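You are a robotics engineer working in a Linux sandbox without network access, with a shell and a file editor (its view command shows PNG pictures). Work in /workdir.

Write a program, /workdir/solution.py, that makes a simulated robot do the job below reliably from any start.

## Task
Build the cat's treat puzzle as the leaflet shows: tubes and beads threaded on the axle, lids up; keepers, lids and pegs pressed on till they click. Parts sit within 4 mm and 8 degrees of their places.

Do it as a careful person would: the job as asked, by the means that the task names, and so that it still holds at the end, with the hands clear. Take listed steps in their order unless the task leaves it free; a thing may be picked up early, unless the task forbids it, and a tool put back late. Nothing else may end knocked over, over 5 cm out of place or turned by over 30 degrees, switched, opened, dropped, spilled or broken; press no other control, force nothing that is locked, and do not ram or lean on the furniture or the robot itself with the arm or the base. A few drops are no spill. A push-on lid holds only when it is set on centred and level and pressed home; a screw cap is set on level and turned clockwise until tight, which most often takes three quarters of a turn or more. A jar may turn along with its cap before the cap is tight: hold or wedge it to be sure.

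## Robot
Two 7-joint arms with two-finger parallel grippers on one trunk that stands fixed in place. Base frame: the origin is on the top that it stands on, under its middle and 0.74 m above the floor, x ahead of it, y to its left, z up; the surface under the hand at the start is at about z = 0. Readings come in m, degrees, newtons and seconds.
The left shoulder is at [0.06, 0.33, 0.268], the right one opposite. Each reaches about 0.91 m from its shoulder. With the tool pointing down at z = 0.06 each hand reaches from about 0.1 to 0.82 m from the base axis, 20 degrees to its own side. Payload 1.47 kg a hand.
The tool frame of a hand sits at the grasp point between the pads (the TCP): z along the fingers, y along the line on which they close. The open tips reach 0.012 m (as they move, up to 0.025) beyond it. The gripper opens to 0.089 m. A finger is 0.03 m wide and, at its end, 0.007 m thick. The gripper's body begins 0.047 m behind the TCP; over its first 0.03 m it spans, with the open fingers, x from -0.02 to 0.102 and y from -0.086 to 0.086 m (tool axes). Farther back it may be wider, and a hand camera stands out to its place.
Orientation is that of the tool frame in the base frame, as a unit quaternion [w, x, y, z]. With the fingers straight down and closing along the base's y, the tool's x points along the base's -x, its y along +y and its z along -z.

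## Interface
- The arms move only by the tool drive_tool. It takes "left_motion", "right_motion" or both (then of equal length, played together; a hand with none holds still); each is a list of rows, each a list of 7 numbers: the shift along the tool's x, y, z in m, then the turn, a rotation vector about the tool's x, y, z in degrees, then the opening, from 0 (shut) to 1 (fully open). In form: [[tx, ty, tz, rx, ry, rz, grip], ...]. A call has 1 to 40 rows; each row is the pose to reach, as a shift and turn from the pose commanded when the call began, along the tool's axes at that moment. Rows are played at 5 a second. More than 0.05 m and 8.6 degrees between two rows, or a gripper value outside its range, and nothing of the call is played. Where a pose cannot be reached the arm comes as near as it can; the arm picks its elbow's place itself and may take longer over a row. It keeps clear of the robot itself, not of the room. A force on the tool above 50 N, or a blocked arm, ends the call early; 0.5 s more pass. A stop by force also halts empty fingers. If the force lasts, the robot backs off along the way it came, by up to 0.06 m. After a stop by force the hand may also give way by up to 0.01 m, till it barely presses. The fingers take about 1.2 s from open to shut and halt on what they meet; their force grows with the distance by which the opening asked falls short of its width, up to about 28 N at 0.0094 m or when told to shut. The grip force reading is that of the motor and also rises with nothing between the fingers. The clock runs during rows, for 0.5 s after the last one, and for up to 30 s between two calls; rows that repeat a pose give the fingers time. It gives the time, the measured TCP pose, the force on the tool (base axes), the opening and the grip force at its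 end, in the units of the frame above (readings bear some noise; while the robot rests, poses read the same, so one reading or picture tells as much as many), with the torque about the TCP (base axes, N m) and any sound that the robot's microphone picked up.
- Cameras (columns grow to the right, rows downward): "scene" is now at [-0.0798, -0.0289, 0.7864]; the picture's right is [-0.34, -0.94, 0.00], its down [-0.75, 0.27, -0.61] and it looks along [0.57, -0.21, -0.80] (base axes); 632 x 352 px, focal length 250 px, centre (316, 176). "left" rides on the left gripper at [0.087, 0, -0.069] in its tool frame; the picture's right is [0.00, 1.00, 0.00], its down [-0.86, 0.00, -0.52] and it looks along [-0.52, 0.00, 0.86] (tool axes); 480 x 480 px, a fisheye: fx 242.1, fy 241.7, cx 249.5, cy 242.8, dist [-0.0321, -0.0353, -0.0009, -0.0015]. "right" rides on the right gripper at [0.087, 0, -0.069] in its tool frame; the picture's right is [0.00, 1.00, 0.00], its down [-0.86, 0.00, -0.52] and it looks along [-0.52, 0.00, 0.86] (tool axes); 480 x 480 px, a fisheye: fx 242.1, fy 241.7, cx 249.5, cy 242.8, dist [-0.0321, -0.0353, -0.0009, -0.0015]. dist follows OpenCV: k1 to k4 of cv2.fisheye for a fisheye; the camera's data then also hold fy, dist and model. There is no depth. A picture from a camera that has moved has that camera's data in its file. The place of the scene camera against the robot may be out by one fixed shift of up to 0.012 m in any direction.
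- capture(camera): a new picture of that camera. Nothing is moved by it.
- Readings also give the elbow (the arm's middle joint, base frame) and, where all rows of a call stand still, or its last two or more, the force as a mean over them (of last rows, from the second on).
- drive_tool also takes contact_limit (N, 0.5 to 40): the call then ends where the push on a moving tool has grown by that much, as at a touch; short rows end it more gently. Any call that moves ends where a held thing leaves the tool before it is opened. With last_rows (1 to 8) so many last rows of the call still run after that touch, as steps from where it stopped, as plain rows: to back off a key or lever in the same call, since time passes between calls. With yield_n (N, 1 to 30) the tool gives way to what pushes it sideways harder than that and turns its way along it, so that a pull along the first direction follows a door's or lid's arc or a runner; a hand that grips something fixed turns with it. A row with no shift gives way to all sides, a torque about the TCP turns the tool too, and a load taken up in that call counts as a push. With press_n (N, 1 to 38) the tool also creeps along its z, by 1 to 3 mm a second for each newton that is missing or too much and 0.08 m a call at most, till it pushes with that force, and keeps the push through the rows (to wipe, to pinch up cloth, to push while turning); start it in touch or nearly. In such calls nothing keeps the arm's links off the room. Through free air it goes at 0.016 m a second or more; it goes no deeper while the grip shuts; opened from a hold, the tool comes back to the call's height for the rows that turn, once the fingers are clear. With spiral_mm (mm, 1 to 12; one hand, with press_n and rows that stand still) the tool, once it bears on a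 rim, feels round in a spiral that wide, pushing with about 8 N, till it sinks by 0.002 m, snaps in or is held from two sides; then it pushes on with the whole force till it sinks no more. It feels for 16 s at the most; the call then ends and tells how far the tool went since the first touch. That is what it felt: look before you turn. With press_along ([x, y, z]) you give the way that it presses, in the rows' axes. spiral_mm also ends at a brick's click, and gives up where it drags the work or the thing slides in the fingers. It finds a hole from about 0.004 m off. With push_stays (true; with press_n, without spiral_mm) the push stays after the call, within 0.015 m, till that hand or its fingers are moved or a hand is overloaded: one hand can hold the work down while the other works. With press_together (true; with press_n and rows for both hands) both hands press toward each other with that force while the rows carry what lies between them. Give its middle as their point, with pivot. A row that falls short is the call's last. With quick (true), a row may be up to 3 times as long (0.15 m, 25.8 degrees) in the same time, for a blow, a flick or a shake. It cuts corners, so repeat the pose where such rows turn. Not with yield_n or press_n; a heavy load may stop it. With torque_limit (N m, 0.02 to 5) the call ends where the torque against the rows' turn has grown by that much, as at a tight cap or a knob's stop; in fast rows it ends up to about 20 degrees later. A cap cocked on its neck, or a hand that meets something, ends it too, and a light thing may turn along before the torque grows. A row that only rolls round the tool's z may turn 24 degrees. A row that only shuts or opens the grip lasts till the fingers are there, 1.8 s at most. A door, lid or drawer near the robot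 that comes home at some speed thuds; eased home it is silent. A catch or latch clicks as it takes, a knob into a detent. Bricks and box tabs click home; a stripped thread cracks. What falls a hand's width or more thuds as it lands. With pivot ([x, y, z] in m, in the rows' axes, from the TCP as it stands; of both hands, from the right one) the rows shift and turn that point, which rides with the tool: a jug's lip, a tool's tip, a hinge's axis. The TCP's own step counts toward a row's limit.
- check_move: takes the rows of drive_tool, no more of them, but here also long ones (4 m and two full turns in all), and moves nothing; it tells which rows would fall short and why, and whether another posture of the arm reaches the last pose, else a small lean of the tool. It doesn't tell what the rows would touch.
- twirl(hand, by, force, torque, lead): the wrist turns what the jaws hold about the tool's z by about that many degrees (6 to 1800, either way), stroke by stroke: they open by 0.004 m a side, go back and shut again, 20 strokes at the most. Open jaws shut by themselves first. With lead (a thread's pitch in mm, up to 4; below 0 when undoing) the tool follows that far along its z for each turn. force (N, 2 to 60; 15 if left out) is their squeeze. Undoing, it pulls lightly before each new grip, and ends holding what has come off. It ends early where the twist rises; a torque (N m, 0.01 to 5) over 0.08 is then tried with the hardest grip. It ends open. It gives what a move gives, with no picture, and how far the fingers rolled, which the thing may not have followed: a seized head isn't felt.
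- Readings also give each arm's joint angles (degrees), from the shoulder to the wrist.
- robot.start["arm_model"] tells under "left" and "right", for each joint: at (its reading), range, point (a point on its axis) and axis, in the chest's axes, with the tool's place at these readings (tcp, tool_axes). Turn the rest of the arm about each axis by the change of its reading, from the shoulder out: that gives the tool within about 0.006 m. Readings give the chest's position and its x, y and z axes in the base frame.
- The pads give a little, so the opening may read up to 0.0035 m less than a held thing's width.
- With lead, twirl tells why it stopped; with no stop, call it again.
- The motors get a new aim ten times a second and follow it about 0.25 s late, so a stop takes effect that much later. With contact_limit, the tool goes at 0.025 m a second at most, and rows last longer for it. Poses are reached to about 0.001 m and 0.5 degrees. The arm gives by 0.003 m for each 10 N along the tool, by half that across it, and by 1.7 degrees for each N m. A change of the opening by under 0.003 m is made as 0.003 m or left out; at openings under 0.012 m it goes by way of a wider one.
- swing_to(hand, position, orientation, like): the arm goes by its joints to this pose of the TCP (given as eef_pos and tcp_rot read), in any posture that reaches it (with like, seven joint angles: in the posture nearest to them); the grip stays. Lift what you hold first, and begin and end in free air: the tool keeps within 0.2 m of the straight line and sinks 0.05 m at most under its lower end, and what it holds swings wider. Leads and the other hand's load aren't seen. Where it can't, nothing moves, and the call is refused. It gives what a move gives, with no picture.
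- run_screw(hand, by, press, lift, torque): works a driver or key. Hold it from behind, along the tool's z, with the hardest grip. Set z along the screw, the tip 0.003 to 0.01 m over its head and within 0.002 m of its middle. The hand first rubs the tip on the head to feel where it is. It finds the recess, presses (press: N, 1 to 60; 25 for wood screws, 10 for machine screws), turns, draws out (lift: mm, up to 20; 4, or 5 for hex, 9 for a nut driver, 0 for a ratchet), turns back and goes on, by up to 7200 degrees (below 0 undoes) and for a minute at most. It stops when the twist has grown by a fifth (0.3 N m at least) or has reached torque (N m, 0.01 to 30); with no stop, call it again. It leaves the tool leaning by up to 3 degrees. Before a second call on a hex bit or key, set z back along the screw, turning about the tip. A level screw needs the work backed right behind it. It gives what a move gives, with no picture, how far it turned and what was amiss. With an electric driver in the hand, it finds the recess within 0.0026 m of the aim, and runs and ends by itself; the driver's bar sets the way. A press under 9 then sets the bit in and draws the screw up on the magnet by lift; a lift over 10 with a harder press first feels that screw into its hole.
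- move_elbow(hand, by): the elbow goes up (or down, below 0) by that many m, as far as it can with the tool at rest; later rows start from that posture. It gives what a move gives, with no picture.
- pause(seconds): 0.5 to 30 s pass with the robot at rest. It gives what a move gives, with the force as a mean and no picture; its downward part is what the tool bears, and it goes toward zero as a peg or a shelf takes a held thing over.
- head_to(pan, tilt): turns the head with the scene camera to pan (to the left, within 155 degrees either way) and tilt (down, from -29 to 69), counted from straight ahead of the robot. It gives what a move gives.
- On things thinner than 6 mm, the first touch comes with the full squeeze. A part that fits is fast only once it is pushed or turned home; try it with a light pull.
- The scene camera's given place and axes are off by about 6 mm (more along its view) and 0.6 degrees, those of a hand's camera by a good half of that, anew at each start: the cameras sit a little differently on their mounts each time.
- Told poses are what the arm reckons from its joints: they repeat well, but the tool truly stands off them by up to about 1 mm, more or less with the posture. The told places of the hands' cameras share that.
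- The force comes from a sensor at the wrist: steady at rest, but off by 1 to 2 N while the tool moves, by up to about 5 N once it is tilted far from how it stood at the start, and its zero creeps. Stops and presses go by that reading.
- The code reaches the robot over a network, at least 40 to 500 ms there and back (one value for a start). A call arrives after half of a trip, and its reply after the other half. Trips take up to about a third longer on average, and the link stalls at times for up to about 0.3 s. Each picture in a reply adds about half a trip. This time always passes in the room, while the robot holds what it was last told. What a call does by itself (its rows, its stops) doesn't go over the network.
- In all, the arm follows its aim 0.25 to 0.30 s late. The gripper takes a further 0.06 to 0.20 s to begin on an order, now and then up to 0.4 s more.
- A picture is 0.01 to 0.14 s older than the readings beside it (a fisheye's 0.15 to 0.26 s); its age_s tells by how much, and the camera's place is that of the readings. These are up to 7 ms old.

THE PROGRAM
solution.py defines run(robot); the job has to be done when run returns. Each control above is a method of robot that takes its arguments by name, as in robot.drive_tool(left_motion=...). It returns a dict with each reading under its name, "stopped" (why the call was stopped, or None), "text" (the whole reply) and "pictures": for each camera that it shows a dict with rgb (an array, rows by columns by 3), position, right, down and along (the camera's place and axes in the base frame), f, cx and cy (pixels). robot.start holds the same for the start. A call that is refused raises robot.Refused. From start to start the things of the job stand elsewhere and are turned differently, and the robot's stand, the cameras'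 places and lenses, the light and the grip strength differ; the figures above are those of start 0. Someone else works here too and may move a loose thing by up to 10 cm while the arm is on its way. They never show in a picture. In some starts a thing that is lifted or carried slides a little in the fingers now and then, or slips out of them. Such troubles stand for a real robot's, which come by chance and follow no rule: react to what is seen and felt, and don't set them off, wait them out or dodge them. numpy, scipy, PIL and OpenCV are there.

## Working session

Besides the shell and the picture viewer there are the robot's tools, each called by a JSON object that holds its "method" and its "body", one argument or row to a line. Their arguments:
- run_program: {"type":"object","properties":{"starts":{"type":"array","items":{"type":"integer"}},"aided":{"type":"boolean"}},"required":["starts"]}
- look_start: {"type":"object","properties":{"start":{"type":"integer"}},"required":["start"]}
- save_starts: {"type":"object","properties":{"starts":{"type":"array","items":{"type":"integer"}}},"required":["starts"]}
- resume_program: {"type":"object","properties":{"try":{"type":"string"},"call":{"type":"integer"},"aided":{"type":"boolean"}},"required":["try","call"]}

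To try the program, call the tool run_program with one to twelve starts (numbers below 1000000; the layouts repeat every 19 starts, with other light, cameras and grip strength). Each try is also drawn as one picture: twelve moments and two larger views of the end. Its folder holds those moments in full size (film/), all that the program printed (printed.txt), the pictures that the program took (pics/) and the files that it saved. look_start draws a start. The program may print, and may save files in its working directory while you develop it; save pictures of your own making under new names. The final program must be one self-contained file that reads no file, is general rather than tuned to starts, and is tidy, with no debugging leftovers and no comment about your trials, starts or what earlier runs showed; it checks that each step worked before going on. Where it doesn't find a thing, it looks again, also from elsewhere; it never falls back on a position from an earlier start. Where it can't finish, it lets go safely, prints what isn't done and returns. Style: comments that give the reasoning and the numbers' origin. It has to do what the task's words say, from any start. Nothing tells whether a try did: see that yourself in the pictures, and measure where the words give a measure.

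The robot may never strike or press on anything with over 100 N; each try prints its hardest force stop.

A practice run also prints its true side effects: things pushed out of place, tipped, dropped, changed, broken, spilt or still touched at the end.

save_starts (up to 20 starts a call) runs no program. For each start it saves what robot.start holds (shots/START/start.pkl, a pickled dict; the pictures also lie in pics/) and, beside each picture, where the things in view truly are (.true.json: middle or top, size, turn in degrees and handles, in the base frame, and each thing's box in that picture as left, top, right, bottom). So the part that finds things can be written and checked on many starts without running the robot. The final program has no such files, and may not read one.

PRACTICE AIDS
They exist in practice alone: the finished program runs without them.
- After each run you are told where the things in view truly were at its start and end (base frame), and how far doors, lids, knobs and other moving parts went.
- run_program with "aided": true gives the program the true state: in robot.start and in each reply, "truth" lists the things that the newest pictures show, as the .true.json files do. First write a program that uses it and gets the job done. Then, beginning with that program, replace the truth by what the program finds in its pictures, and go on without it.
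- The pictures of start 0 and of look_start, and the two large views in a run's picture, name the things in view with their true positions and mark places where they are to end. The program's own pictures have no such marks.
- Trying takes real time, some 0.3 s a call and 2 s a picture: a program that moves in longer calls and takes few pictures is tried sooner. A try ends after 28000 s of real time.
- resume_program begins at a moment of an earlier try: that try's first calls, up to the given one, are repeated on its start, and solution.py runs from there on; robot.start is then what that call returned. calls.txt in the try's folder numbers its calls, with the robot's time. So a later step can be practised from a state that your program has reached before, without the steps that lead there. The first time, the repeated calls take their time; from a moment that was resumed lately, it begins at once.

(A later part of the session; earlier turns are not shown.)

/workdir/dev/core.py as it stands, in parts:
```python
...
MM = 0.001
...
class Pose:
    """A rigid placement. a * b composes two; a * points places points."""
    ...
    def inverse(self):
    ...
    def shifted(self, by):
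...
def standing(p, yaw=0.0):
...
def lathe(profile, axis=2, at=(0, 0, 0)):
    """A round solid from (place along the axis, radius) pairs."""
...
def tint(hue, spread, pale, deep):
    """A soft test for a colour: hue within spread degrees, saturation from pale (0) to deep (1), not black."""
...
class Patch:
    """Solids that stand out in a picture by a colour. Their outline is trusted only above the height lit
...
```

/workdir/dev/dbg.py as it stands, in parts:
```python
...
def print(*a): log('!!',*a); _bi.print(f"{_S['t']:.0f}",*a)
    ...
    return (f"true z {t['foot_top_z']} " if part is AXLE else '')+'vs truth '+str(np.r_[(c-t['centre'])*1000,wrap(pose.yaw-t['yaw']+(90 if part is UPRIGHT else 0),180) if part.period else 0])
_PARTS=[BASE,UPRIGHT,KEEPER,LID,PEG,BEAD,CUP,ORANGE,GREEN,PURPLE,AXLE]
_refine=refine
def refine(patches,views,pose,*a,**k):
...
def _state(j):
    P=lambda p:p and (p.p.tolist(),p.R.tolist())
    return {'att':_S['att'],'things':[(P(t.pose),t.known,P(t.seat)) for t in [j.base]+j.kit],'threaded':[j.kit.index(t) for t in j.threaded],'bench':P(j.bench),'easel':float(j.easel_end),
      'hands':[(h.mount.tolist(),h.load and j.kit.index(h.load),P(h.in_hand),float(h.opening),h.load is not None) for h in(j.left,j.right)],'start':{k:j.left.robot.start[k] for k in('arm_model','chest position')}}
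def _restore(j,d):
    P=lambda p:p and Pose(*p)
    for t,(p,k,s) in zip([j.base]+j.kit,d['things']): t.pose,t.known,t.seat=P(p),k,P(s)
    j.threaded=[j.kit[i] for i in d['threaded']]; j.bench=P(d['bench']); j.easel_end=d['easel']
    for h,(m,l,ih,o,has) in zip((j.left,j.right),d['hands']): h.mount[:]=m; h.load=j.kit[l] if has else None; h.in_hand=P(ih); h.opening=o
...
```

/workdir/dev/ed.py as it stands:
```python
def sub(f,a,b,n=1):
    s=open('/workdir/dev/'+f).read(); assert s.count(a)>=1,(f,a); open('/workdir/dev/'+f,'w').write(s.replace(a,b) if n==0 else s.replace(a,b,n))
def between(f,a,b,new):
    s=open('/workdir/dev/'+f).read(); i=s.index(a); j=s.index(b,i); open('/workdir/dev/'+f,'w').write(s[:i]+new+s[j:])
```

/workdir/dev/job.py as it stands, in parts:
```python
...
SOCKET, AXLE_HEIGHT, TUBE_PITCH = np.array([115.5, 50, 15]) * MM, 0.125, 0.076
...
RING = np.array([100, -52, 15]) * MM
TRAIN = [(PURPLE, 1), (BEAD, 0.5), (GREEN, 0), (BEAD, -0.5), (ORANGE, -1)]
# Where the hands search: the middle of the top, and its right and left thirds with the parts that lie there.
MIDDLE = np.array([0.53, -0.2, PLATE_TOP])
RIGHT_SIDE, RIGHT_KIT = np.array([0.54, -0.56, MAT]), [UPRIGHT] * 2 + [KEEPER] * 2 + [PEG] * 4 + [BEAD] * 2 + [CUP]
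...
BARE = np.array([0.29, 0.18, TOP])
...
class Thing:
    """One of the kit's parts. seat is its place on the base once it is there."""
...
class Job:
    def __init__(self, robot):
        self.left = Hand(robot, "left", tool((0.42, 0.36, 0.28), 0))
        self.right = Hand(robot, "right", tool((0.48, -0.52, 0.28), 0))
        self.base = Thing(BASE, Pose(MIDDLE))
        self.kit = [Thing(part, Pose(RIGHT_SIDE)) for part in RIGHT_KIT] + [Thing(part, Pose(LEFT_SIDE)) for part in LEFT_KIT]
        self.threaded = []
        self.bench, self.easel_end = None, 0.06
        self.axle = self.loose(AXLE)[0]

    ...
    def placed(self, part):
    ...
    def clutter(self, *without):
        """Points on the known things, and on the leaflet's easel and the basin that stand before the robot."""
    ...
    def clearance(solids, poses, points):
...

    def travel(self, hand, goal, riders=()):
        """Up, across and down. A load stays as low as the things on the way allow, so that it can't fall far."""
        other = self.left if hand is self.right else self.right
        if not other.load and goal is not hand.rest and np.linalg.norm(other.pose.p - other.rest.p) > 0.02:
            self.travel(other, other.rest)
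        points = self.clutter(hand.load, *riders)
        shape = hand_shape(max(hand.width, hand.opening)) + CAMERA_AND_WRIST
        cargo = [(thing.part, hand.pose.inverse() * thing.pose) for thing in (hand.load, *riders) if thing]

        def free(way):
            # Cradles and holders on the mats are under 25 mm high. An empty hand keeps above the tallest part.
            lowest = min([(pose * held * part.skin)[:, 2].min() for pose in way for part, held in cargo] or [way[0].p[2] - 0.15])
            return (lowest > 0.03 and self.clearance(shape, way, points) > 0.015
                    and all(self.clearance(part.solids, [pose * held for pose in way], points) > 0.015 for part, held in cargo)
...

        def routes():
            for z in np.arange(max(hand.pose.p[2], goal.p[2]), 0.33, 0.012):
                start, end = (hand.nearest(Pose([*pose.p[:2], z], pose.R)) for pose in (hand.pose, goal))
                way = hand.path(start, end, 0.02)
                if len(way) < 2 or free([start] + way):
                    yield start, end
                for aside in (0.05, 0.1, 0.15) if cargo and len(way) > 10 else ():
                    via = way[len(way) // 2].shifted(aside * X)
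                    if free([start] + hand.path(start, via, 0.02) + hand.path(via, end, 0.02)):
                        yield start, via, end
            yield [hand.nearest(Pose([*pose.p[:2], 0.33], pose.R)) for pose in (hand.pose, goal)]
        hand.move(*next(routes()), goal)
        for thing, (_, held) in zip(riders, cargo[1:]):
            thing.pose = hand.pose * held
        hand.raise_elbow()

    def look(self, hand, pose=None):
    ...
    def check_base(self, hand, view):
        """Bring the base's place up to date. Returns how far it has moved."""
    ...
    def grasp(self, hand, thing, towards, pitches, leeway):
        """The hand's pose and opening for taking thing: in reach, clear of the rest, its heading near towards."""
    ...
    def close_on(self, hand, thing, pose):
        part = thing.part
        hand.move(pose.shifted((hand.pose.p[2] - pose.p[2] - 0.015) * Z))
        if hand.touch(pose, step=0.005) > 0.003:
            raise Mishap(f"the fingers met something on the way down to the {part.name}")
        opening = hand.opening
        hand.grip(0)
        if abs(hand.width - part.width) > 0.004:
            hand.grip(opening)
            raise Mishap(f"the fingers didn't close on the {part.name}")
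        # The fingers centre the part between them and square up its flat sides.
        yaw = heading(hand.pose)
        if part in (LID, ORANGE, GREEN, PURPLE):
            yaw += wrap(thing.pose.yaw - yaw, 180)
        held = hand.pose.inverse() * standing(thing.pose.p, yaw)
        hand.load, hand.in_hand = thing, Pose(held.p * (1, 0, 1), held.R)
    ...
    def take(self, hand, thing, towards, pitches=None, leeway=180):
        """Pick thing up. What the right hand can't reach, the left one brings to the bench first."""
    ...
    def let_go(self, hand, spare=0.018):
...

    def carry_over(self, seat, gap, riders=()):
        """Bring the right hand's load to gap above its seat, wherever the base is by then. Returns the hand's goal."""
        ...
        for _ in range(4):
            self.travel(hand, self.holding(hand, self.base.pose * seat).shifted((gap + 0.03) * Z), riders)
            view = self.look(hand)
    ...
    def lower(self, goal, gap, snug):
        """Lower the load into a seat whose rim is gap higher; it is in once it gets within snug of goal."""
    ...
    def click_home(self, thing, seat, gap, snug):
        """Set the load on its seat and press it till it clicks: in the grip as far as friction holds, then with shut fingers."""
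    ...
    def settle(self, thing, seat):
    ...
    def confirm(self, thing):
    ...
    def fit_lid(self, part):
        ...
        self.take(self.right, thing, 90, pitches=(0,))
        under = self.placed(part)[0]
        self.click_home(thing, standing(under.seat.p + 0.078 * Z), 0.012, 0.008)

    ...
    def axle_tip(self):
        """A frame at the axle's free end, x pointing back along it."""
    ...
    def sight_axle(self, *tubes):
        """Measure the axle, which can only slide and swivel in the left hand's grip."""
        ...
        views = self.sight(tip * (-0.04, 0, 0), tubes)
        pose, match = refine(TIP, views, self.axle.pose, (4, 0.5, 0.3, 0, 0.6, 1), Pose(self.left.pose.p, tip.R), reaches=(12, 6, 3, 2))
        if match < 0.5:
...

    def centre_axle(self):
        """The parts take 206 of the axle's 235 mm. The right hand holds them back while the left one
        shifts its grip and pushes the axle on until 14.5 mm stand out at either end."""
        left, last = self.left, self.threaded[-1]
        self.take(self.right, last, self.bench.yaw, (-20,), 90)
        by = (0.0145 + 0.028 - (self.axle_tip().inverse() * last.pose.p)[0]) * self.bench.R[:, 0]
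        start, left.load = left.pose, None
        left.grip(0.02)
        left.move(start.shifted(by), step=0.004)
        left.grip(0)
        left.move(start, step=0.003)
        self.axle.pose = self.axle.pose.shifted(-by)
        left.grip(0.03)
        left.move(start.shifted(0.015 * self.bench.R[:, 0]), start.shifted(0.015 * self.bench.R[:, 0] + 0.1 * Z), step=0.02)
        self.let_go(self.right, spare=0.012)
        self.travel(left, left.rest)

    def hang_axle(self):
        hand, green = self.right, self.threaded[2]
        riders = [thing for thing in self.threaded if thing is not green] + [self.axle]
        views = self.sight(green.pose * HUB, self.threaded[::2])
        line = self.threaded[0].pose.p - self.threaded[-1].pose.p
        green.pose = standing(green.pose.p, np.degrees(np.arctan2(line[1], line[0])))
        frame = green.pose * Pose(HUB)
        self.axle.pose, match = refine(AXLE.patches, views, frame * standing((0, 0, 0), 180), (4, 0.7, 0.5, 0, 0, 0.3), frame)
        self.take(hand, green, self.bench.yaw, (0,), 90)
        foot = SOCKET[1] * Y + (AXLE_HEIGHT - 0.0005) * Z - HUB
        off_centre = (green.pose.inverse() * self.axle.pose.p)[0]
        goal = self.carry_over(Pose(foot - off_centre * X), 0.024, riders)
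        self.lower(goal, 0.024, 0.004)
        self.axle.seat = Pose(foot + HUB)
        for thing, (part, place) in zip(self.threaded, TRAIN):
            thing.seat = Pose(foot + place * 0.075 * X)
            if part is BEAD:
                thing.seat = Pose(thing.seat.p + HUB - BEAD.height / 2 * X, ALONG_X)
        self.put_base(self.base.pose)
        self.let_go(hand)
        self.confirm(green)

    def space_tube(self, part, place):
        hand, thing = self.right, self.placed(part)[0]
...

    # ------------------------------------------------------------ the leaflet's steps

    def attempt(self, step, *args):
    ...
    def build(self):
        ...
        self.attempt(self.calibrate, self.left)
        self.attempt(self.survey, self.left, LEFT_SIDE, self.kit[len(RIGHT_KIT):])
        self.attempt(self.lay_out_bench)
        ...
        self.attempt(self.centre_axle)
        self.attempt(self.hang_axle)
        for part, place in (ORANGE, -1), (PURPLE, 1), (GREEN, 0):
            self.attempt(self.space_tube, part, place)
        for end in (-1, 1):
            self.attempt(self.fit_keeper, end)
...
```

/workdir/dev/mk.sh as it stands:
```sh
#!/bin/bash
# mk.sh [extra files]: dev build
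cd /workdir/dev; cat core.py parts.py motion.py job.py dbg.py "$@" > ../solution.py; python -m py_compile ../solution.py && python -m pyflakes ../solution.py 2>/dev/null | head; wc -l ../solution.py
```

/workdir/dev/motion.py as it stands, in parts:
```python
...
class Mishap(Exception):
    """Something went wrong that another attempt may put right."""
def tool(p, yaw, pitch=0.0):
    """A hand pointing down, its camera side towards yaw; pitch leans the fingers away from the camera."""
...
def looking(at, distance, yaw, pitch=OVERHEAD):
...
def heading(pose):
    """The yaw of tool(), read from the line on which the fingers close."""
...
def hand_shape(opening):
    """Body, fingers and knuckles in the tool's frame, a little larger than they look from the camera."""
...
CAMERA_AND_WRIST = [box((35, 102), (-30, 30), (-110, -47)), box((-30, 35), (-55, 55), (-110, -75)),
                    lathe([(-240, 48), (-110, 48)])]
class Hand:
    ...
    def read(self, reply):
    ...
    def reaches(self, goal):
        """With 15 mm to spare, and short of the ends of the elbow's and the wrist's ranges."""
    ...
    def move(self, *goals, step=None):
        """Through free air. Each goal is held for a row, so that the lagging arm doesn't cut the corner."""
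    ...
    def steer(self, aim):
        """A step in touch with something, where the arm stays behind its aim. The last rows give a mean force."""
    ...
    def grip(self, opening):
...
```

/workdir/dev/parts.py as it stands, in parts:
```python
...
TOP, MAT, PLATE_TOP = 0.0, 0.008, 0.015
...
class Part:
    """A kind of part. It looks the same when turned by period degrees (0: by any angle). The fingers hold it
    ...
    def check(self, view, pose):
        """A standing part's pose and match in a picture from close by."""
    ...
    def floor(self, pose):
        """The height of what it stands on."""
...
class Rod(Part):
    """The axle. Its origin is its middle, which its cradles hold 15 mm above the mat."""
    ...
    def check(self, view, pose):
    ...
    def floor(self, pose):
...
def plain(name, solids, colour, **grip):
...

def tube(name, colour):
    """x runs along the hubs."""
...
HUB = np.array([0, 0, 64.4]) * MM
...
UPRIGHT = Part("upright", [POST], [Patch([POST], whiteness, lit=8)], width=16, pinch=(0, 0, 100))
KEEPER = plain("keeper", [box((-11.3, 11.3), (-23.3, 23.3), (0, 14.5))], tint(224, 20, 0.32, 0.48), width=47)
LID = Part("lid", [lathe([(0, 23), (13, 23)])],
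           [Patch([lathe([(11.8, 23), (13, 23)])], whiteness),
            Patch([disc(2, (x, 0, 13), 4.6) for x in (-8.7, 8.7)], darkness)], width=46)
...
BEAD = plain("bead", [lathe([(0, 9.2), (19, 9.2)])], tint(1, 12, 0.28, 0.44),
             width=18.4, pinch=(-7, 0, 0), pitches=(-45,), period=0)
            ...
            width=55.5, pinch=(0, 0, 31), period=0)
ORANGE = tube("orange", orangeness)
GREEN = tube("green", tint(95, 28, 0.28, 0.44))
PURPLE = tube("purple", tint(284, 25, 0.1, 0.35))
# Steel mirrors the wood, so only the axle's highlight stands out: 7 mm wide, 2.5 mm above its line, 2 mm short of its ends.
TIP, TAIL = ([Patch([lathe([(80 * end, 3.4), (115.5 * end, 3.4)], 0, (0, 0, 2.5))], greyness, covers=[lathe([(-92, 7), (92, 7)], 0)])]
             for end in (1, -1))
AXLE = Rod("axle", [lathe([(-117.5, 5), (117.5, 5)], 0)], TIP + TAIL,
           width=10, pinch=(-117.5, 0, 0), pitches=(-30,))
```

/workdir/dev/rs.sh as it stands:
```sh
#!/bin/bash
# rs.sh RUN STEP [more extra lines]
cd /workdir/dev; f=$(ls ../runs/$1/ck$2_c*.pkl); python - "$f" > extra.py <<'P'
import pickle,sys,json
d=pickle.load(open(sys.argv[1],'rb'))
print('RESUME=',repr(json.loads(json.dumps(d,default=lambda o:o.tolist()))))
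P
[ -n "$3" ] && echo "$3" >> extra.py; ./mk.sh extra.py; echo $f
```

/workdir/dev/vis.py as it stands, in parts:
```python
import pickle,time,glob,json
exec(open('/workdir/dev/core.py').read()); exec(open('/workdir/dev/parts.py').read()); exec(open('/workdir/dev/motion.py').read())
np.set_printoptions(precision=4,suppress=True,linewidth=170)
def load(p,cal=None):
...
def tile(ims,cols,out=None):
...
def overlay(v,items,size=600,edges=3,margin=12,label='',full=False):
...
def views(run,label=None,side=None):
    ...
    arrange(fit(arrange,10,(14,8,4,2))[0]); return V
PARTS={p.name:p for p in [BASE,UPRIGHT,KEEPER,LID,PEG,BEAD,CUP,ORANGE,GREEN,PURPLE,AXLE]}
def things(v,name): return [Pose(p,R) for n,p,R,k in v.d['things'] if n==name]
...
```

View /workdir/v/a.png

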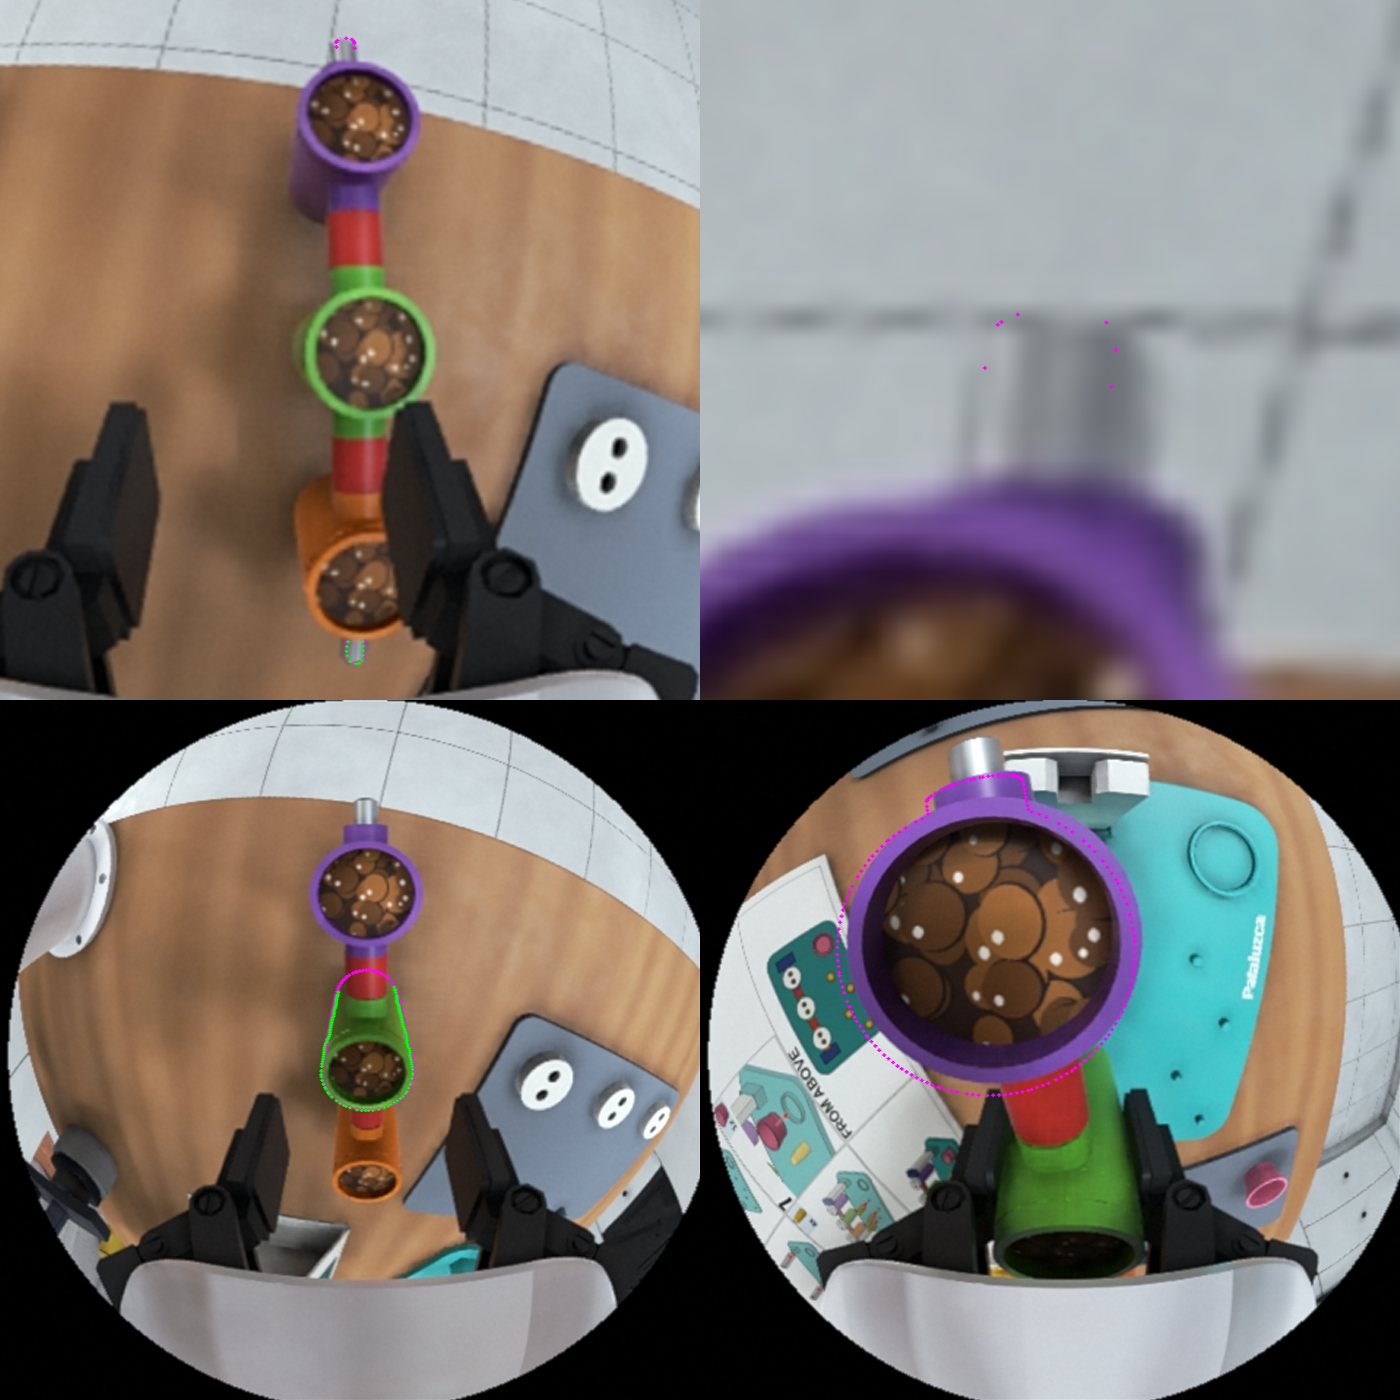

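```bash
cd /workdir/dev; cat > x.py <<'E'
from ed import *
between('parts.py','def tube(','HUB = ','''def tube(x=0):
    """x runs along the hubs."""
    return [lathe([(0, 18.5), (3, 19.7), (88, 19.8)], at=(x, 0, 0)), lathe([(x - 28, 8.8), (x + 28, 8.8)], 0, HUB / MM)]


def train():
    """The axle with its tubes and beads pushed together, as one part. Its origin is the green tube's."""
    tubes = {part: tube(75 * place) for part, place in TUBES.items()}
    solids = sum(tubes.values(), [lathe([(-117.5, 5), (117.5, 5)], 0, HUB / MM)])
    solids += [lathe([(x - 9.5, 9.2), (x + 9.5, 9.2)], 0, HUB / MM) for x in (-37.5, 37.5)]
    patches = [Patch(own, part.patches[0].colour, covers=[solid for solid in solids[1:] if solid not in own])
               for part, own in tubes.items()]
    return Part("threaded axle", solids, patches, width=40, pinch=(0, 0, 56), pitches=(0,), period=360)


''')
between('parts.py','ORANGE = tube','# Steel mirrors','''ORANGE, GREEN, PURPLE = (plain(name + " tube", tube(), colour, width=40, pinch=(0, 0, 56)) for name, colour in
                         (("orange", orangeness), ("green", tint(95, 28, 0.28, 0.44)), ("purple", tint(284, 25, 0.1, 0.35))))
TUBES = {GREEN: 0, ORANGE: -1, PURPLE: 1}
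TRAIN = train()
''')
between('parts.py','TIP, TAIL','           width=10','''AXLE = Rod("axle", [lathe([(-117.5, 5), (117.5, 5)], 0)],
           [Patch([lathe([(80, 3.4), (115.5, 3.4)], 0, (0, 0, 2.5))], greyness, covers=[lathe([(70, 7), (92, 7)], 0)])],
''')
sub('job.py','refine(TIP,','refine(AXLE.patches,')
sub('job.py','TRAIN = [(PURPLE, 1), (BEAD, 0.5), (GREEN, 0), (BEAD, -0.5), (ORANGE, -1)]\n','')
sub('job.py','tool((0.42, 0.36, 0.28), 0)','tool((0.42, 0.52, 0.3), 0)')
sub('job.py','''        self.threaded = []
''','''        self.train = Thing(TRAIN, Pose(BARE))
        self.kit.append(self.train)
        self.threaded, self.tube_places = [], {}
''')
sub('job.py','def travel(self, hand, goal, riders=()):','def travel(self, hand, goal):')
between('job.py','        points = self.clutter(hand.load, *riders)','        def routes','''        points = self.clutter(hand.load)
        shape = hand_shape(max(hand.width, hand.opening)) + CAMERA_AND_WRIST

        def free(way):
            # Cradles and holders on the mats are under 25 mm high. An empty hand keeps above the tallest part.
            if hand.load:
                part, loads = hand.load.part, [pose * hand.in_hand for pose in way]
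                high = min(part.floor(pose) for pose in loads) > 0.03 and self.clearance(part.solids, loads, points) > 0.015
            else:
                high = way[0].p[2] > 0.18
            return high and self.clearance(shape, way, points) > 0.015 and all(hand.reaches(pose) for pose in way[3::4])

''')
sub('job.py','if cargo and len(way) > 10','if hand.load and len(way) > 10')
sub('job.py','''        for thing, (_, held) in zip(riders, cargo[1:]):
            thing.pose = hand.pose * held
''','')
sub('job.py','def carry_over(self, seat, gap, riders=()):','def carry_over(self, seat, gap):')
sub('job.py','.shifted((gap + 0.03) * Z), riders)','.shifted((gap + 0.03) * Z))')
sub('job.py','if part in (LID, ORANGE, GREEN, PURPLE):','if part.period and part not in (UPRIGHT, KEEPER, AXLE):')
sub('job.py','''        under = self.placed(part)[0]
        self.click_home(thing, standing(under.seat.p + 0.078 * Z), 0.012, 0.008)''','''        self.click_home(thing, self.train.seat.shifted((self.tube_places[part], 0, 0.078)), 0.012, 0.008)''')
between('job.py','    def centre_axle',"    # ------------------------------------------------------------ the leaflet",'''    def centre_axle(self):
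        """The parts take 206 of the axle's 235 mm. The right hand holds them back while the left one
        shifts its grip and pushes the axle on until 14.5 mm stand out at either end."""
        left, last, along = self.left, self.threaded[-1], self.bench.R[:, 0]

        def lacking():
            return 0.0145 + 0.028 - (self.axle_tip().inverse() * last.pose.p)[0]
        self.take(self.right, last, self.bench.yaw, (-20,), 90)
        by, left.load = lacking(), None
        left.grip(0.02)
        left.move(left.pose.shifted(max(by, 0) * along), step=0.004)
        left.grip(0)
        left.load, left.in_hand = self.axle, left.pose.inverse() * self.axle.pose
        left.move(left.pose.shifted(-by * along), step=0.003)
        self.let_go(self.right, spare=0.012)
        self.sight_axle(last)
        if abs(lacking()) > 0.002:
            raise Mishap("the axle doesn't stand out evenly")

    def free_axle(self):
        """From here on the axle and its parts count as one."""
        left, away = self.left, 0.015 * self.bench.R[:, 0]
        self.train.pose, self.train.known = standing([*self.axle.pose.p[:2], TOP], self.axle_tip().yaw), True
        for thing in self.threaded + [self.axle]:
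            thing.known = False
        left.load = None
        left.grip(0.03)
        left.move(left.pose.shifted(away), left.pose.shifted(away + 0.1 * Z), step=0.02)

    def hang_axle(self):
        seat = Pose(SOCKET[1] * Y + (AXLE_HEIGHT - 0.0005) * Z - HUB)
        self.take(self.right, self.train, self.bench.yaw)
        self.lower(self.carry_over(seat, 0.024), 0.024, 0.004)
        self.settle(self.train, seat)
        self.confirm(self.train)

    def space_tubes(self):
        """Measure where the tubes hang, and slide the one that is furthest from its place until all are within 2 mm."""
        hand, train = self.right, self.train
        for _ in range(5):
            view = self.look(hand, looking(train.pose * (HUB - 0.03 * Y), 0.2, self.base.pose.yaw - 90))
            self.check_base(hand, view)
            for (part, place), patch in zip(TUBES.items(), TRAIN.patches):
                pose, match = refine([patch], [view], train.pose, (4, 0.5, 0.5, 3, 0, 0), train.pose * Pose(HUB))
                if match < 0.4:
                    raise Mishap(f"the {part.name} is not to be seen on the axle")
                self.tube_places[part] = 0.075 * place + (train.pose.inverse() * (pose * HUB))[0]
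            part = max(TUBES, key=lambda part: abs(TUBES[part] * TUBE_PITCH - self.tube_places[part]))
            by = TUBES[part] * TUBE_PITCH - self.tube_places[part]
            if abs(by) < 0.002:
                return
            thing = Thing(part, train.pose * Pose(self.tube_places[part] * X))
            grasp, hand.opening = tool(thing.pose.p + 0.075 * Z, self.base.pose.yaw), 0.058
            self.travel(hand, grasp.shifted(0.06 * Z))
            self.close_on(hand, thing, grasp)
            hand.steer(hand.aim.shifted(by * self.base.pose.R[:, 0]))
            self.let_go(hand)
        raise Mishap("the tubes don't stay in their places")

''')
sub('job.py','''        self.attempt(self.hang_axle)
        for part, place in (ORANGE, -1), (PURPLE, 1), (GREEN, 0):
            self.attempt(self.space_tube, part, place)
''','''        self.attempt(self.free_axle)
        self.attempt(self.hang_axle)
        self.attempt(self.space_tubes)
''')
sub('job.py','self.kit[len(RIGHT_KIT):])','self.kit[len(RIGHT_KIT):-1])')
sub('dbg.py',"PURPLE,AXLE]","PURPLE,AXLE,TRAIN]")
sub('dbg.py',"_KEY={","_KEY={'threaded axle':'green treat tube',")
sub('dbg.py',"'bench':P(j.bench)","'places':[float(j.tube_places.get(p,0)) for p in TUBES],'bench':P(j.bench)")
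sub('dbg.py',"j.bench=P(d['bench'])","j.tube_places=dict(zip(TUBES,d.get('places',[]))); j.bench=P(d['bench'])")
sub('vis.py',"PURPLE,AXLE]}","PURPLE,AXLE,TRAIN]}")
E
python x.py; cat > t34.py <<'E'
exec(open('vis.py').read())
V=views('014_start9'); ims=[]
G=things(V[3],'green tube')[0]; t=time.time()
for v in V[1:4]:
    q,m=TRAIN.check(v,standing(G.p+(.002,.002,0),G.yaw+2)); print(q.p,q.yaw,m,time.time()-t)
ims.append(overlay(v,[(p,q) for p in TRAIN.patches],700,2))
v=V[4]; P=v.hand*V[3].hand.inverse()*q; P=P.shifted([0,0,0.1575-0.044-P.p[2]])
fr=standing(v.hand.p,heading(v.hand))
for d in (0,-.002,-.004):
    q,m=refine(TRAIN.patches,[v],P.shifted(d*Z),(1,0.5,2,0,1,2),fr); print(q.p,q.yaw,q.tilt,m,time.time()-t)
ims.append(overlay(v,[(p,q) for p in TRAIN.patches],700,2))
tile(ims,2,'/workdir/v/a.png')
E
python t34.py
```

```text
[0.3183 0.2569 0.    ] 100.85652068933399 0.7616279069767442 0.02775263786315918
[0.3183 0.2569 0.    ] 101.34681485712761 0.9082969432314411 0.05078768730163574
[0.318  0.2569 0.    ] 100.98275842314754 0.8606811145510835 0.07569694519042969
[ 0.4863 -0.1912  0.1096] 72.11108510052544 2.045003557996555 0.16853932584269662 0.1294412612915039
[ 0.4861 -0.1911  0.1092] 72.12368381209788 1.7550669065958349 0.18081180811808117 0.155364990234375
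[ 0.4857 -0.1946  0.1119] 70.44263303547037 0.8878469087585243 0.10833333333333334 0.1822948455810547
```

View /workdir/v/a.png

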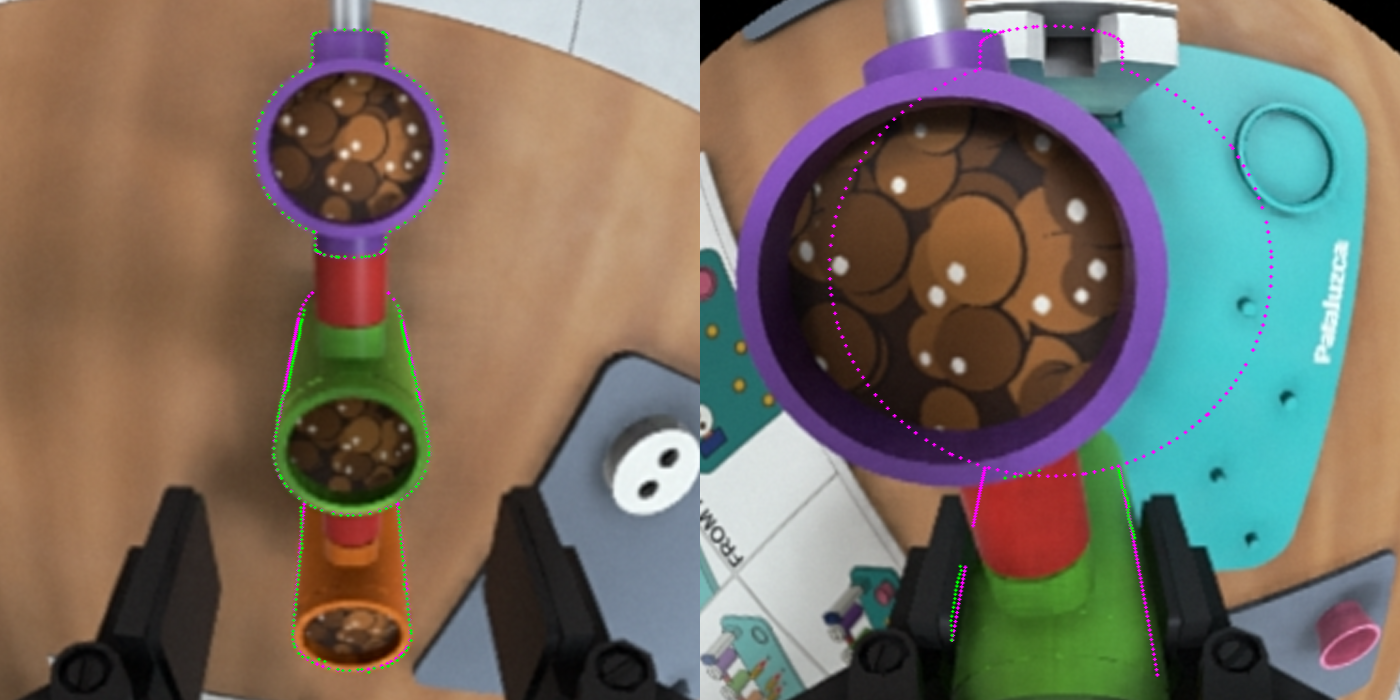

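```bash
cd /workdir/dev; ./rs.sh 013_start9 16
```

```text
1434 ../solution.py
../runs/013_start9/ck16_c321.pkl
```

{"method": "resume_program", "body": {
  "try": "013_start9",
  "call": 321,
  "aided": true
}}

```text
start 9: the program ran to its end; ended at 773 s after 87 calls; force stops 0; side effects: none; picture: runs/015_start9/film.png
truly, at the start (base frame, m): cat puzzle base middle [0.538, -0.211, 0.021], turned 70.0 degrees; upright middle [0.449, -0.631, 0.072], turned 92.0 degrees; upright middle [0.529, -0.629, 0.072], turned -88.0 degrees; axle middle [0.541, 0.043, 0.023], turned -8.0 degrees; orange treat tube middle [0.552, 0.122, 0.052], turned 82.0 degrees; green treat tube middle [0.453, 0.135, 0.052], turned 82.0 degrees; purple treat tube middle [0.651, 0.109, 0.052], turned 82.0 degrees; spacer bead middle [0.639, -0.635, 0.018], turned 92.0 degrees; spacer bead middle [0.637, -0.575, 0.018], turned 92.0 degrees; paw cup middle [0.634, -0.485, 0.025], turned 92.0 degrees; axle keeper middle [0.446, -0.561, 0.016], turned 92.0 degrees; axle keeper middle [0.526, -0.559, 0.016], turned 92.0 degrees; tube lid middle [0.663, 0.198, 0.015], turned 82.0 degrees; tube lid middle [0.564, 0.211, 0.015], turned 82.0 degrees; tube lid middle [0.465, 0.224, 0.015], turned 82.0 degrees; maze peg middle [0.435, -0.506, 0.03], turned 92.0 degrees
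truly, at the end (base frame, m): cat puzzle base middle [0.538, -0.211, 0.021], turned 70.0 degrees; upright middle [0.452, -0.303, 0.079], turned 70.0 degrees; upright middle [0.529, -0.086, 0.079], turned -109.0 degrees; axle middle [0.49, -0.196, 0.125], turned -109.0 degrees; orange treat tube middle [0.466, -0.266, 0.104], turned 71.0 degrees; green treat tube middle [0.491, -0.195, 0.104], turned 71.0 degrees; purple treat tube middle [0.516, -0.123, 0.104], turned 71.0 degrees; spacer bead middle [0.478, -0.23, 0.124], turned -19.0 degrees; spacer bead middle [0.503, -0.159, 0.124], turned -19.0 degrees; axle keeper middle [0.529, -0.086, 0.144], turned 71.0 degrees; axle keeper middle [0.452, -0.303, 0.144], turned 70.0 degrees; tube lid middle [0.663, 0.198, 0.015], turned 82.0 degrees; tube lid middle [0.564, 0.211, 0.015], turned 82.0 degrees; tube lid middle [0.465, 0.224, 0.015], turned 82.0 degrees; maze peg middle [0.453, -0.454, 0.03], turned 92.0 degrees; maze peg middle [0.513, -0.452, 0.03], turned 92.0 degrees
768 fit_lid: the right arm fell short
769 fit_lid: the right arm fell short
771 fit_lid: the right arm fell short
772 fit_lid: the right arm fell short
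772 Not done: fit_lid
773 Traceback (most recent call last):
  File "solution.py", line 1430, in run
    try: _run(r)
         ~~~~^^^
  File "solution.py", line 1339, in run
    job.travel(hand, hand.rest)
    ~~~~~~~~~~^^^^^^^^^^^^^^^^^
  File "solution.py", line 785, in travel
    hand.move(*next(routes()), goal)
    ~~~~~~~~~^^^^^^^^^^^^^^^^^^^^^^^
  File "solution.py", line 658, in move
    raise Mishap(f"the {self.side} arm fell short")
<run_path>.Mishap: the right arm fell short

773 end 87 calls 311 pics
```

```bash
cd /workdir/runs; sed -n '17,$p' 015_start9/log.txt | cut -c1-200 | head -120
```

```text
   618 c5     touch close_on<take<centre_a short -0.4 [332.6 183.   55.6] F [ 0.3 -0.6 -0.5]
   620 c6     grip 0.000 w 0.04 F [ 0.1 -1.3 -0.1] J [ 56  28   4 116  27  24 -65]
   622 c7     grip 0.020 w 0.0196 F [0.8 0.2 0.5] J [  -6  -23  -31  166   22   49 -130]
   625 c9     grip 0.000 w 0.0099 F [ 0.7 -0.1  0.5] J [  -7  -22  -33  165   21   50 -132]
   629 c11     grip 0.052 w 0.0515 F [ 0.1 -1.  -0.6] J [ 56  28   4 116  27  24 -65]
   635 c15   pic 302 r sight<sight_axle<centre_axle
   635 c15       truth axle [0.319, 0.255, 0.063] yaw -79.0 tilt 5
   640 c18   pic 303 r sight<sight_axle<centre_axle
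   640 c18     fit sight orange tube d [-0.  0.  0.] [ 0.   0.  -0.6] m 0.97 vs truth [-0.5  0.2  0.  -0.7]
   640 c18     fit sight_axle axle d [ 0.5 -1.2 -0.9] [0.4 0.1 0.1] m 0.85 true z [0.058, 0.068] vs truth [ 0.2  1.   0.6 -0.6] tip [340.3 140.4  62.6]
   640 c18 STEP 17 free_axle
   642 c19     grip 0.030 w 0.0297 F [0.8 0.2 0.5] J [  -6  -23  -31  166   22   49 -130]
   644 c20 STEP 18 hang_axle
   653 c24   pic 304 r approach<take<hang_axle
   653 c24     fit check threaded axle d [-1.   0.5  0. ] [0.  0.  0.5] m 0.89 vs truth [-0.8  0.4  0.  -0.1]
   658 c26     touch close_on<take<hang_axl short -0.1 [318.6 256.3  55.9] F [ 0.  -0.6 -0.7]
   660 c27     grip 0.000 w 0.04 F [ 0.1 -0.9 -0.5] J [ 72  45  -8  81   7  55 -39]
   668 c30   pic 305 r carry_over<hang_axle
   668 c30       truth upright [0.529, -0.086, 0.079] yaw -109.0 tilt 0
   668 c30       truth axle [0.489, -0.196, 0.176] yaw -109.0 tilt 4
   668 c30       truth orange treat tube [0.464, -0.265, 0.155] yaw 71.0 tilt 0
   668 c30       truth green treat tube [0.489, -0.195, 0.157] yaw 71.0 tilt 0
   668 c30       truth purple treat tube [0.513, -0.123, 0.155] yaw 71.0 tilt 2
   668 c30       truth spacer bead [0.476, -0.23, 0.175] yaw -19.0 tilt 90
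   668 c30       truth spacer bead [0.501, -0.159, 0.175] yaw -19.0 tilt 90
   668 c30       truth paw cup [0.634, -0.485, 0.025] yaw 92.0 tilt 0
   668 c30       truth cat puzzle board [0.546, -0.548, 0.009] yaw 92.0 tilt 0
   668 c30     load threaded axle slid [0. 0. 0.] refit [ 0.8  0.9 -2.6] m 0.64 vs truth [-0.2  0.6  0.3 -0.4]
   668 c30     fit check_base base d [ 0.2 -0.6  0. ] [0. 0. 0.] m 0.93 vs truth [-0.5 -0.1 -0.5  0.5]
   675 c32    STOP stopped in row 21 (right hand): the force on the tool changed by as mu None drive<touch<lower<hang_axle
   675 c32     touch lower<hang_axle short 6.6 [ 490.4 -194.6  116.5] F [ 0.4 -0.9 -1.1]
   677 c33     grip 0.054 w 0.0545 F [-0.3 -0.7 -0.8] J [ 51   7 -34 130   5  45 -57]
   680 c36   pic 306 r confirm<hang_axle
   680 c36       truth upright [0.452, -0.303, 0.079] yaw 70.0 tilt 0
   680 c36       truth axle [0.49, -0.195, 0.125] yaw -109.0 tilt 0
   680 c36       truth orange treat tube [0.466, -0.266, 0.104] yaw 71.0 tilt 2
   680 c36       truth green treat tube [0.491, -0.195, 0.104] yaw 71.0 tilt 1
   680 c36       truth purple treat tube [0.516, -0.123, 0.104] yaw 71.0 tilt 2
   680 c36       truth spacer bead [0.478, -0.23, 0.124] yaw -19.0 tilt 90
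   680 c36       truth spacer bead [0.503, -0.159, 0.124] yaw -19.0 tilt 90
   680 c36       truth axle keeper [0.446, -0.561, 0.016] yaw 92.0 tilt 0
   680 c36       truth maze peg [0.435, -0.506, 0.03] yaw 92.0 tilt 0
   680 c36     fit check_base base d [-0.2  0.4  0. ] [ 0.  0. -0.] m 1.00 vs truth [-0.6  0.3 -0.5  0.5]
   680 c36     fit check threaded axle d [-0.3  0.4  0. ] [0.  0.  0.2] m 0.64 vs truth [-1.1  1.4  0.1 -0.3]
   680 c36 STEP 19 space_tubes
   686 c39   pic 307 r space_tubes
   686 c39     fit check_base base d [0.  0.1 0. ] [0.  0.  0.1] m 0.99 vs truth [-0.6  0.4 -0.5  0.6]
   686 c39     fit space_tubes threaded axle d [-4.4  1.5  0. ] [1.  2.9 0. ] m 0.90 vs truth [-3.   1.7  0.1 -0.4]
   686 c39     fit space_tubes threaded axle d [-0.6 -0.2  0.4] [-0.  -0.1  0. ] m 0.87 vs truth [-1.5  0.9  0.5 -0.4]
   686 c39     fit space_tubes threaded axle d [-0.5  1.2 -0.3] [0.  0.1 0. ] m 0.56 vs truth [-1.2  2.2 -0.2 -0.4]
   686 c39 STEP 20 fit_keeper 
   694 c41    move_elbow right 0.03667710875868735 [ 129.  -23. -154.  116.  -14.   44. -108.]
   695 c43   pic 308 r approach<take<fit_keeper
   695 c43       truth maze peg [0.453, -0.454, 0.03] yaw 92.0 tilt 0
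   695 c43       truth maze peg [0.495, -0.504, 0.03] yaw 92.0 tilt 0
   695 c43     fit check keeper d [-0.2 -0.2  0. ] [ 0.   0.  -0.2] m 0.99 vs truth [ 0.2  0.7 -0.8 -0.2]
   699 c45     touch close_on<take<fit_keep short 0.3 [ 526.  -558.4   32.8] F [-0.2 -0.7 -0.8]
   702 c46     grip 0.000 w 0.0467 F [-0.2 -0.9 -0.5] J [ 128  -29 -153  117  -21   39 -103]
   708 c49   pic 309 r carry_over<click_home<fit_keeper
   708 c49       truth axle keeper [0.451, -0.304, 0.18] yaw 71.0 tilt 0
   708 c49       truth maze peg [0.513, -0.452, 0.03] yaw 92.0 tilt 0
   708 c49     load keeper slid [0. 0. 0.] refit [-0.5 -1.3 -1.5] m 0.95 vs truth [ 0.2  0.4  0.1 -0.3]
   708 c49     fit check_base base d [ 0.2 -0.  -0. ] [ 0.   0.  -0.1] m 0.98 vs truth [-0.4  0.4 -0.5  0.5]
   713 c51    STOP stopped in row 13 (right hand): the force on the tool changed by as mu None drive<touch<lower<click_home<fit_keeper
   713 c51     touch lower<click_home<fit_k short 6.8 [ 451.9 -302.8  161.8] F [-0.1 -0.8  0.3]
   714 c52      steer [ 452.4 -302.8  161.9] lag [-0.5  0.  -2.3] F [-0.9 -0.6  3.6] M [1.1 0.  0. ]
   715 c53      steer [ 452.2 -302.8  161.8] lag [-1.5 -0.  -4.4] F [-0.1 -0.8  6.9] M [ 1.1 -0.2  0. ]
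   717 c54      steer [ 452.6 -302.7  161.7] lag [-2.8 -0.2 -6.5] F [-0.5 -0.6 10.6] M [0.9 0.4 0.1]
   718 c55      steer [ 452.5 -302.8  161.6] lag [-3.9 -0.2 -8.6] F [ 0.  -1.1 15.9] M [1.2 0.  0.1]
   720 c56      steer [ 452.2 -303.3  161.6] lag [ -4.8   0.2 -10.8] F [ 0.4 -0.8 19.1] M [1.9 0.  0. ]
   721 c57      steer [ 452.6 -303.3  161.5] lag [ -6.1   0.5 -12.9] F [-0.5 -0.6 23.3] M [ 1.8  0.2 -0.1]
   722 c58    HEARD  snap drive<steer<press<click_home<fit_keeper
   722 c58      steer [ 452.6 -303.   160.7] lag [ -7.3   0.5 -14.3] F [-0.2 -0.7 24.9] M [ 1.6 -0.2  0.1]
   724 c59      steer [ 452.4 -303.3  160.9] lag [ 0.2  0.3 -0.2] F [-0.3 -0.5 -0.2] M [ 1.1 -0.4  0. ]
   726 c60     grip 0.061 w 0.0607 F [-0.3 -0.6 -0.5] J [ 132   15 -130  139   15   52  -78]
   728 c61 STEP 21 fit_keeper 
   733 c64   pic 310 r approach<take<fit_keeper
   733 c64       truth axle keeper [0.452, -0.303, 0.144] yaw 70.0 tilt 0
   733 c64     fit check keeper d [-0.4 -0.2  0. ] [ 0.   0.  -0.7] m 0.99 vs truth [ 0.2  0.2 -0.8 -0.6]
   736 c66     touch close_on<take<fit_keep short -0.0 [ 445.8 -561.    32.5] F [-0.1 -1.3 -0.5]
   738 c67     grip 0.000 w 0.0467 F [-0.3 -1.4 -0.4] J [ 118  -19 -150  133  -18   32 -109]
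   746 c70   pic 311 r carry_over<click_home<fit_keeper
   746 c70       truth axle keeper [0.529, -0.085, 0.18] yaw 71.0 tilt 0
   746 c70     load keeper slid [0. 0. 0.] refit [-0.4 -0.7 -1.3] m 0.89 vs truth [-0.1  0.3 -0.3 -0.1]
   746 c70     fit check_base base d [0.  0.1 0. ] [ 0.  0. -0.] m 1.00 vs truth [-0.4  0.5 -0.5  0.5]
   751 c72    STOP stopped in row 14 (right hand): the force on the tool changed by as mu None drive<touch<lower<click_home<fit_keeper
   751 c72     touch lower<click_home<fit_k short 7.1 [529.5 -84.7 161.9] F [-0.3 -0.6 -0.2]
   752 c73      steer [529.7 -84.4 161.8] lag [-0.2 -0.3 -2.1] F [-0.9 -1.2  2.9] M [1.1 0.  0. ]
   754 c74      steer [529.5 -85.1 161.7] lag [-0.9 -0.2 -4.2] F [-0.8 -0.8  6. ] M [1.2 0.  0.1]
   755 c75      steer [529.4 -84.9 161.7] lag [-1.5 -0.5 -6.4] F [-0.1 -1.   9.3] M [1.1 0.3 0.1]
   756 c76      steer [529.7 -84.5 161.6] lag [-2.4 -1.2 -8.5] F [-0.7 -1.4 14.2] M [1.1 0.5 0. ]
   758 c77      steer [529.3 -84.4 161.5] lag [ -2.9  -1.9 -10.6] F [ 0.2 -1.3 16.7] M [1.3 0.2 0.1]
   759 c78      steer [529.3 -84.5 161.4] lag [ -3.4  -2.4 -12.7] F [-0.5 -1.3 20.1] M [ 1.5 -0.6  0. ]
   760 c79    HEARD  snap drive<steer<press<click_home<fit_keeper
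   760 c79      steer [529.3 -84.8 160.6] lag [ -4.   -2.7 -14.1] F [-0.8 -1.8 22. ] M [ 1.1  1.6 -0.1]
   762 c80      steer [528.9 -85.1 160.8] lag [ 0.4  0.3 -0.2] F [-0.1 -0.6  0.2] M [2.6 1.4 0. ]
   764 c81     grip 0.061 w 0.0607 F [ 0.1 -0.8 -0.6] J [ 155  -27 -120  108  -27   60  -24]
   766 c82 STEP 22 fit_lid orange tube
   768 c83 !! fit_lid: the right arm fell short
   769 c84 !! fit_lid: the right arm fell short
   771 c85 !! fit_lid: the right arm fell short
   772 c86 !! fit_lid: the right arm fell short
   772 c86 !! Not done: fit_lid
   773 c87 !! Traceback (most recent call last):
  File "solution.py", line 1430, in run
    try: _run(r)
         ~~~~^^^
  File "solution.py", line 1339, in run
    job.travel(hand, hand.rest)
    ~~~~~~~~~~^^^^^^^^^^^^^^^^^
  File "solution.py", line 785, in travel
    hand.move(*next(routes()), goal)
    ~~~~~~~~~^^^^^^^^^^^^^^^^^^^^^^^
  File "solution.py", line 658, in move
    raise Mishap(f"the {self.side} arm fell short")
<run_path>.Mishap: the right arm fell short

   773 c87 !! end 87 calls 311 pics
```

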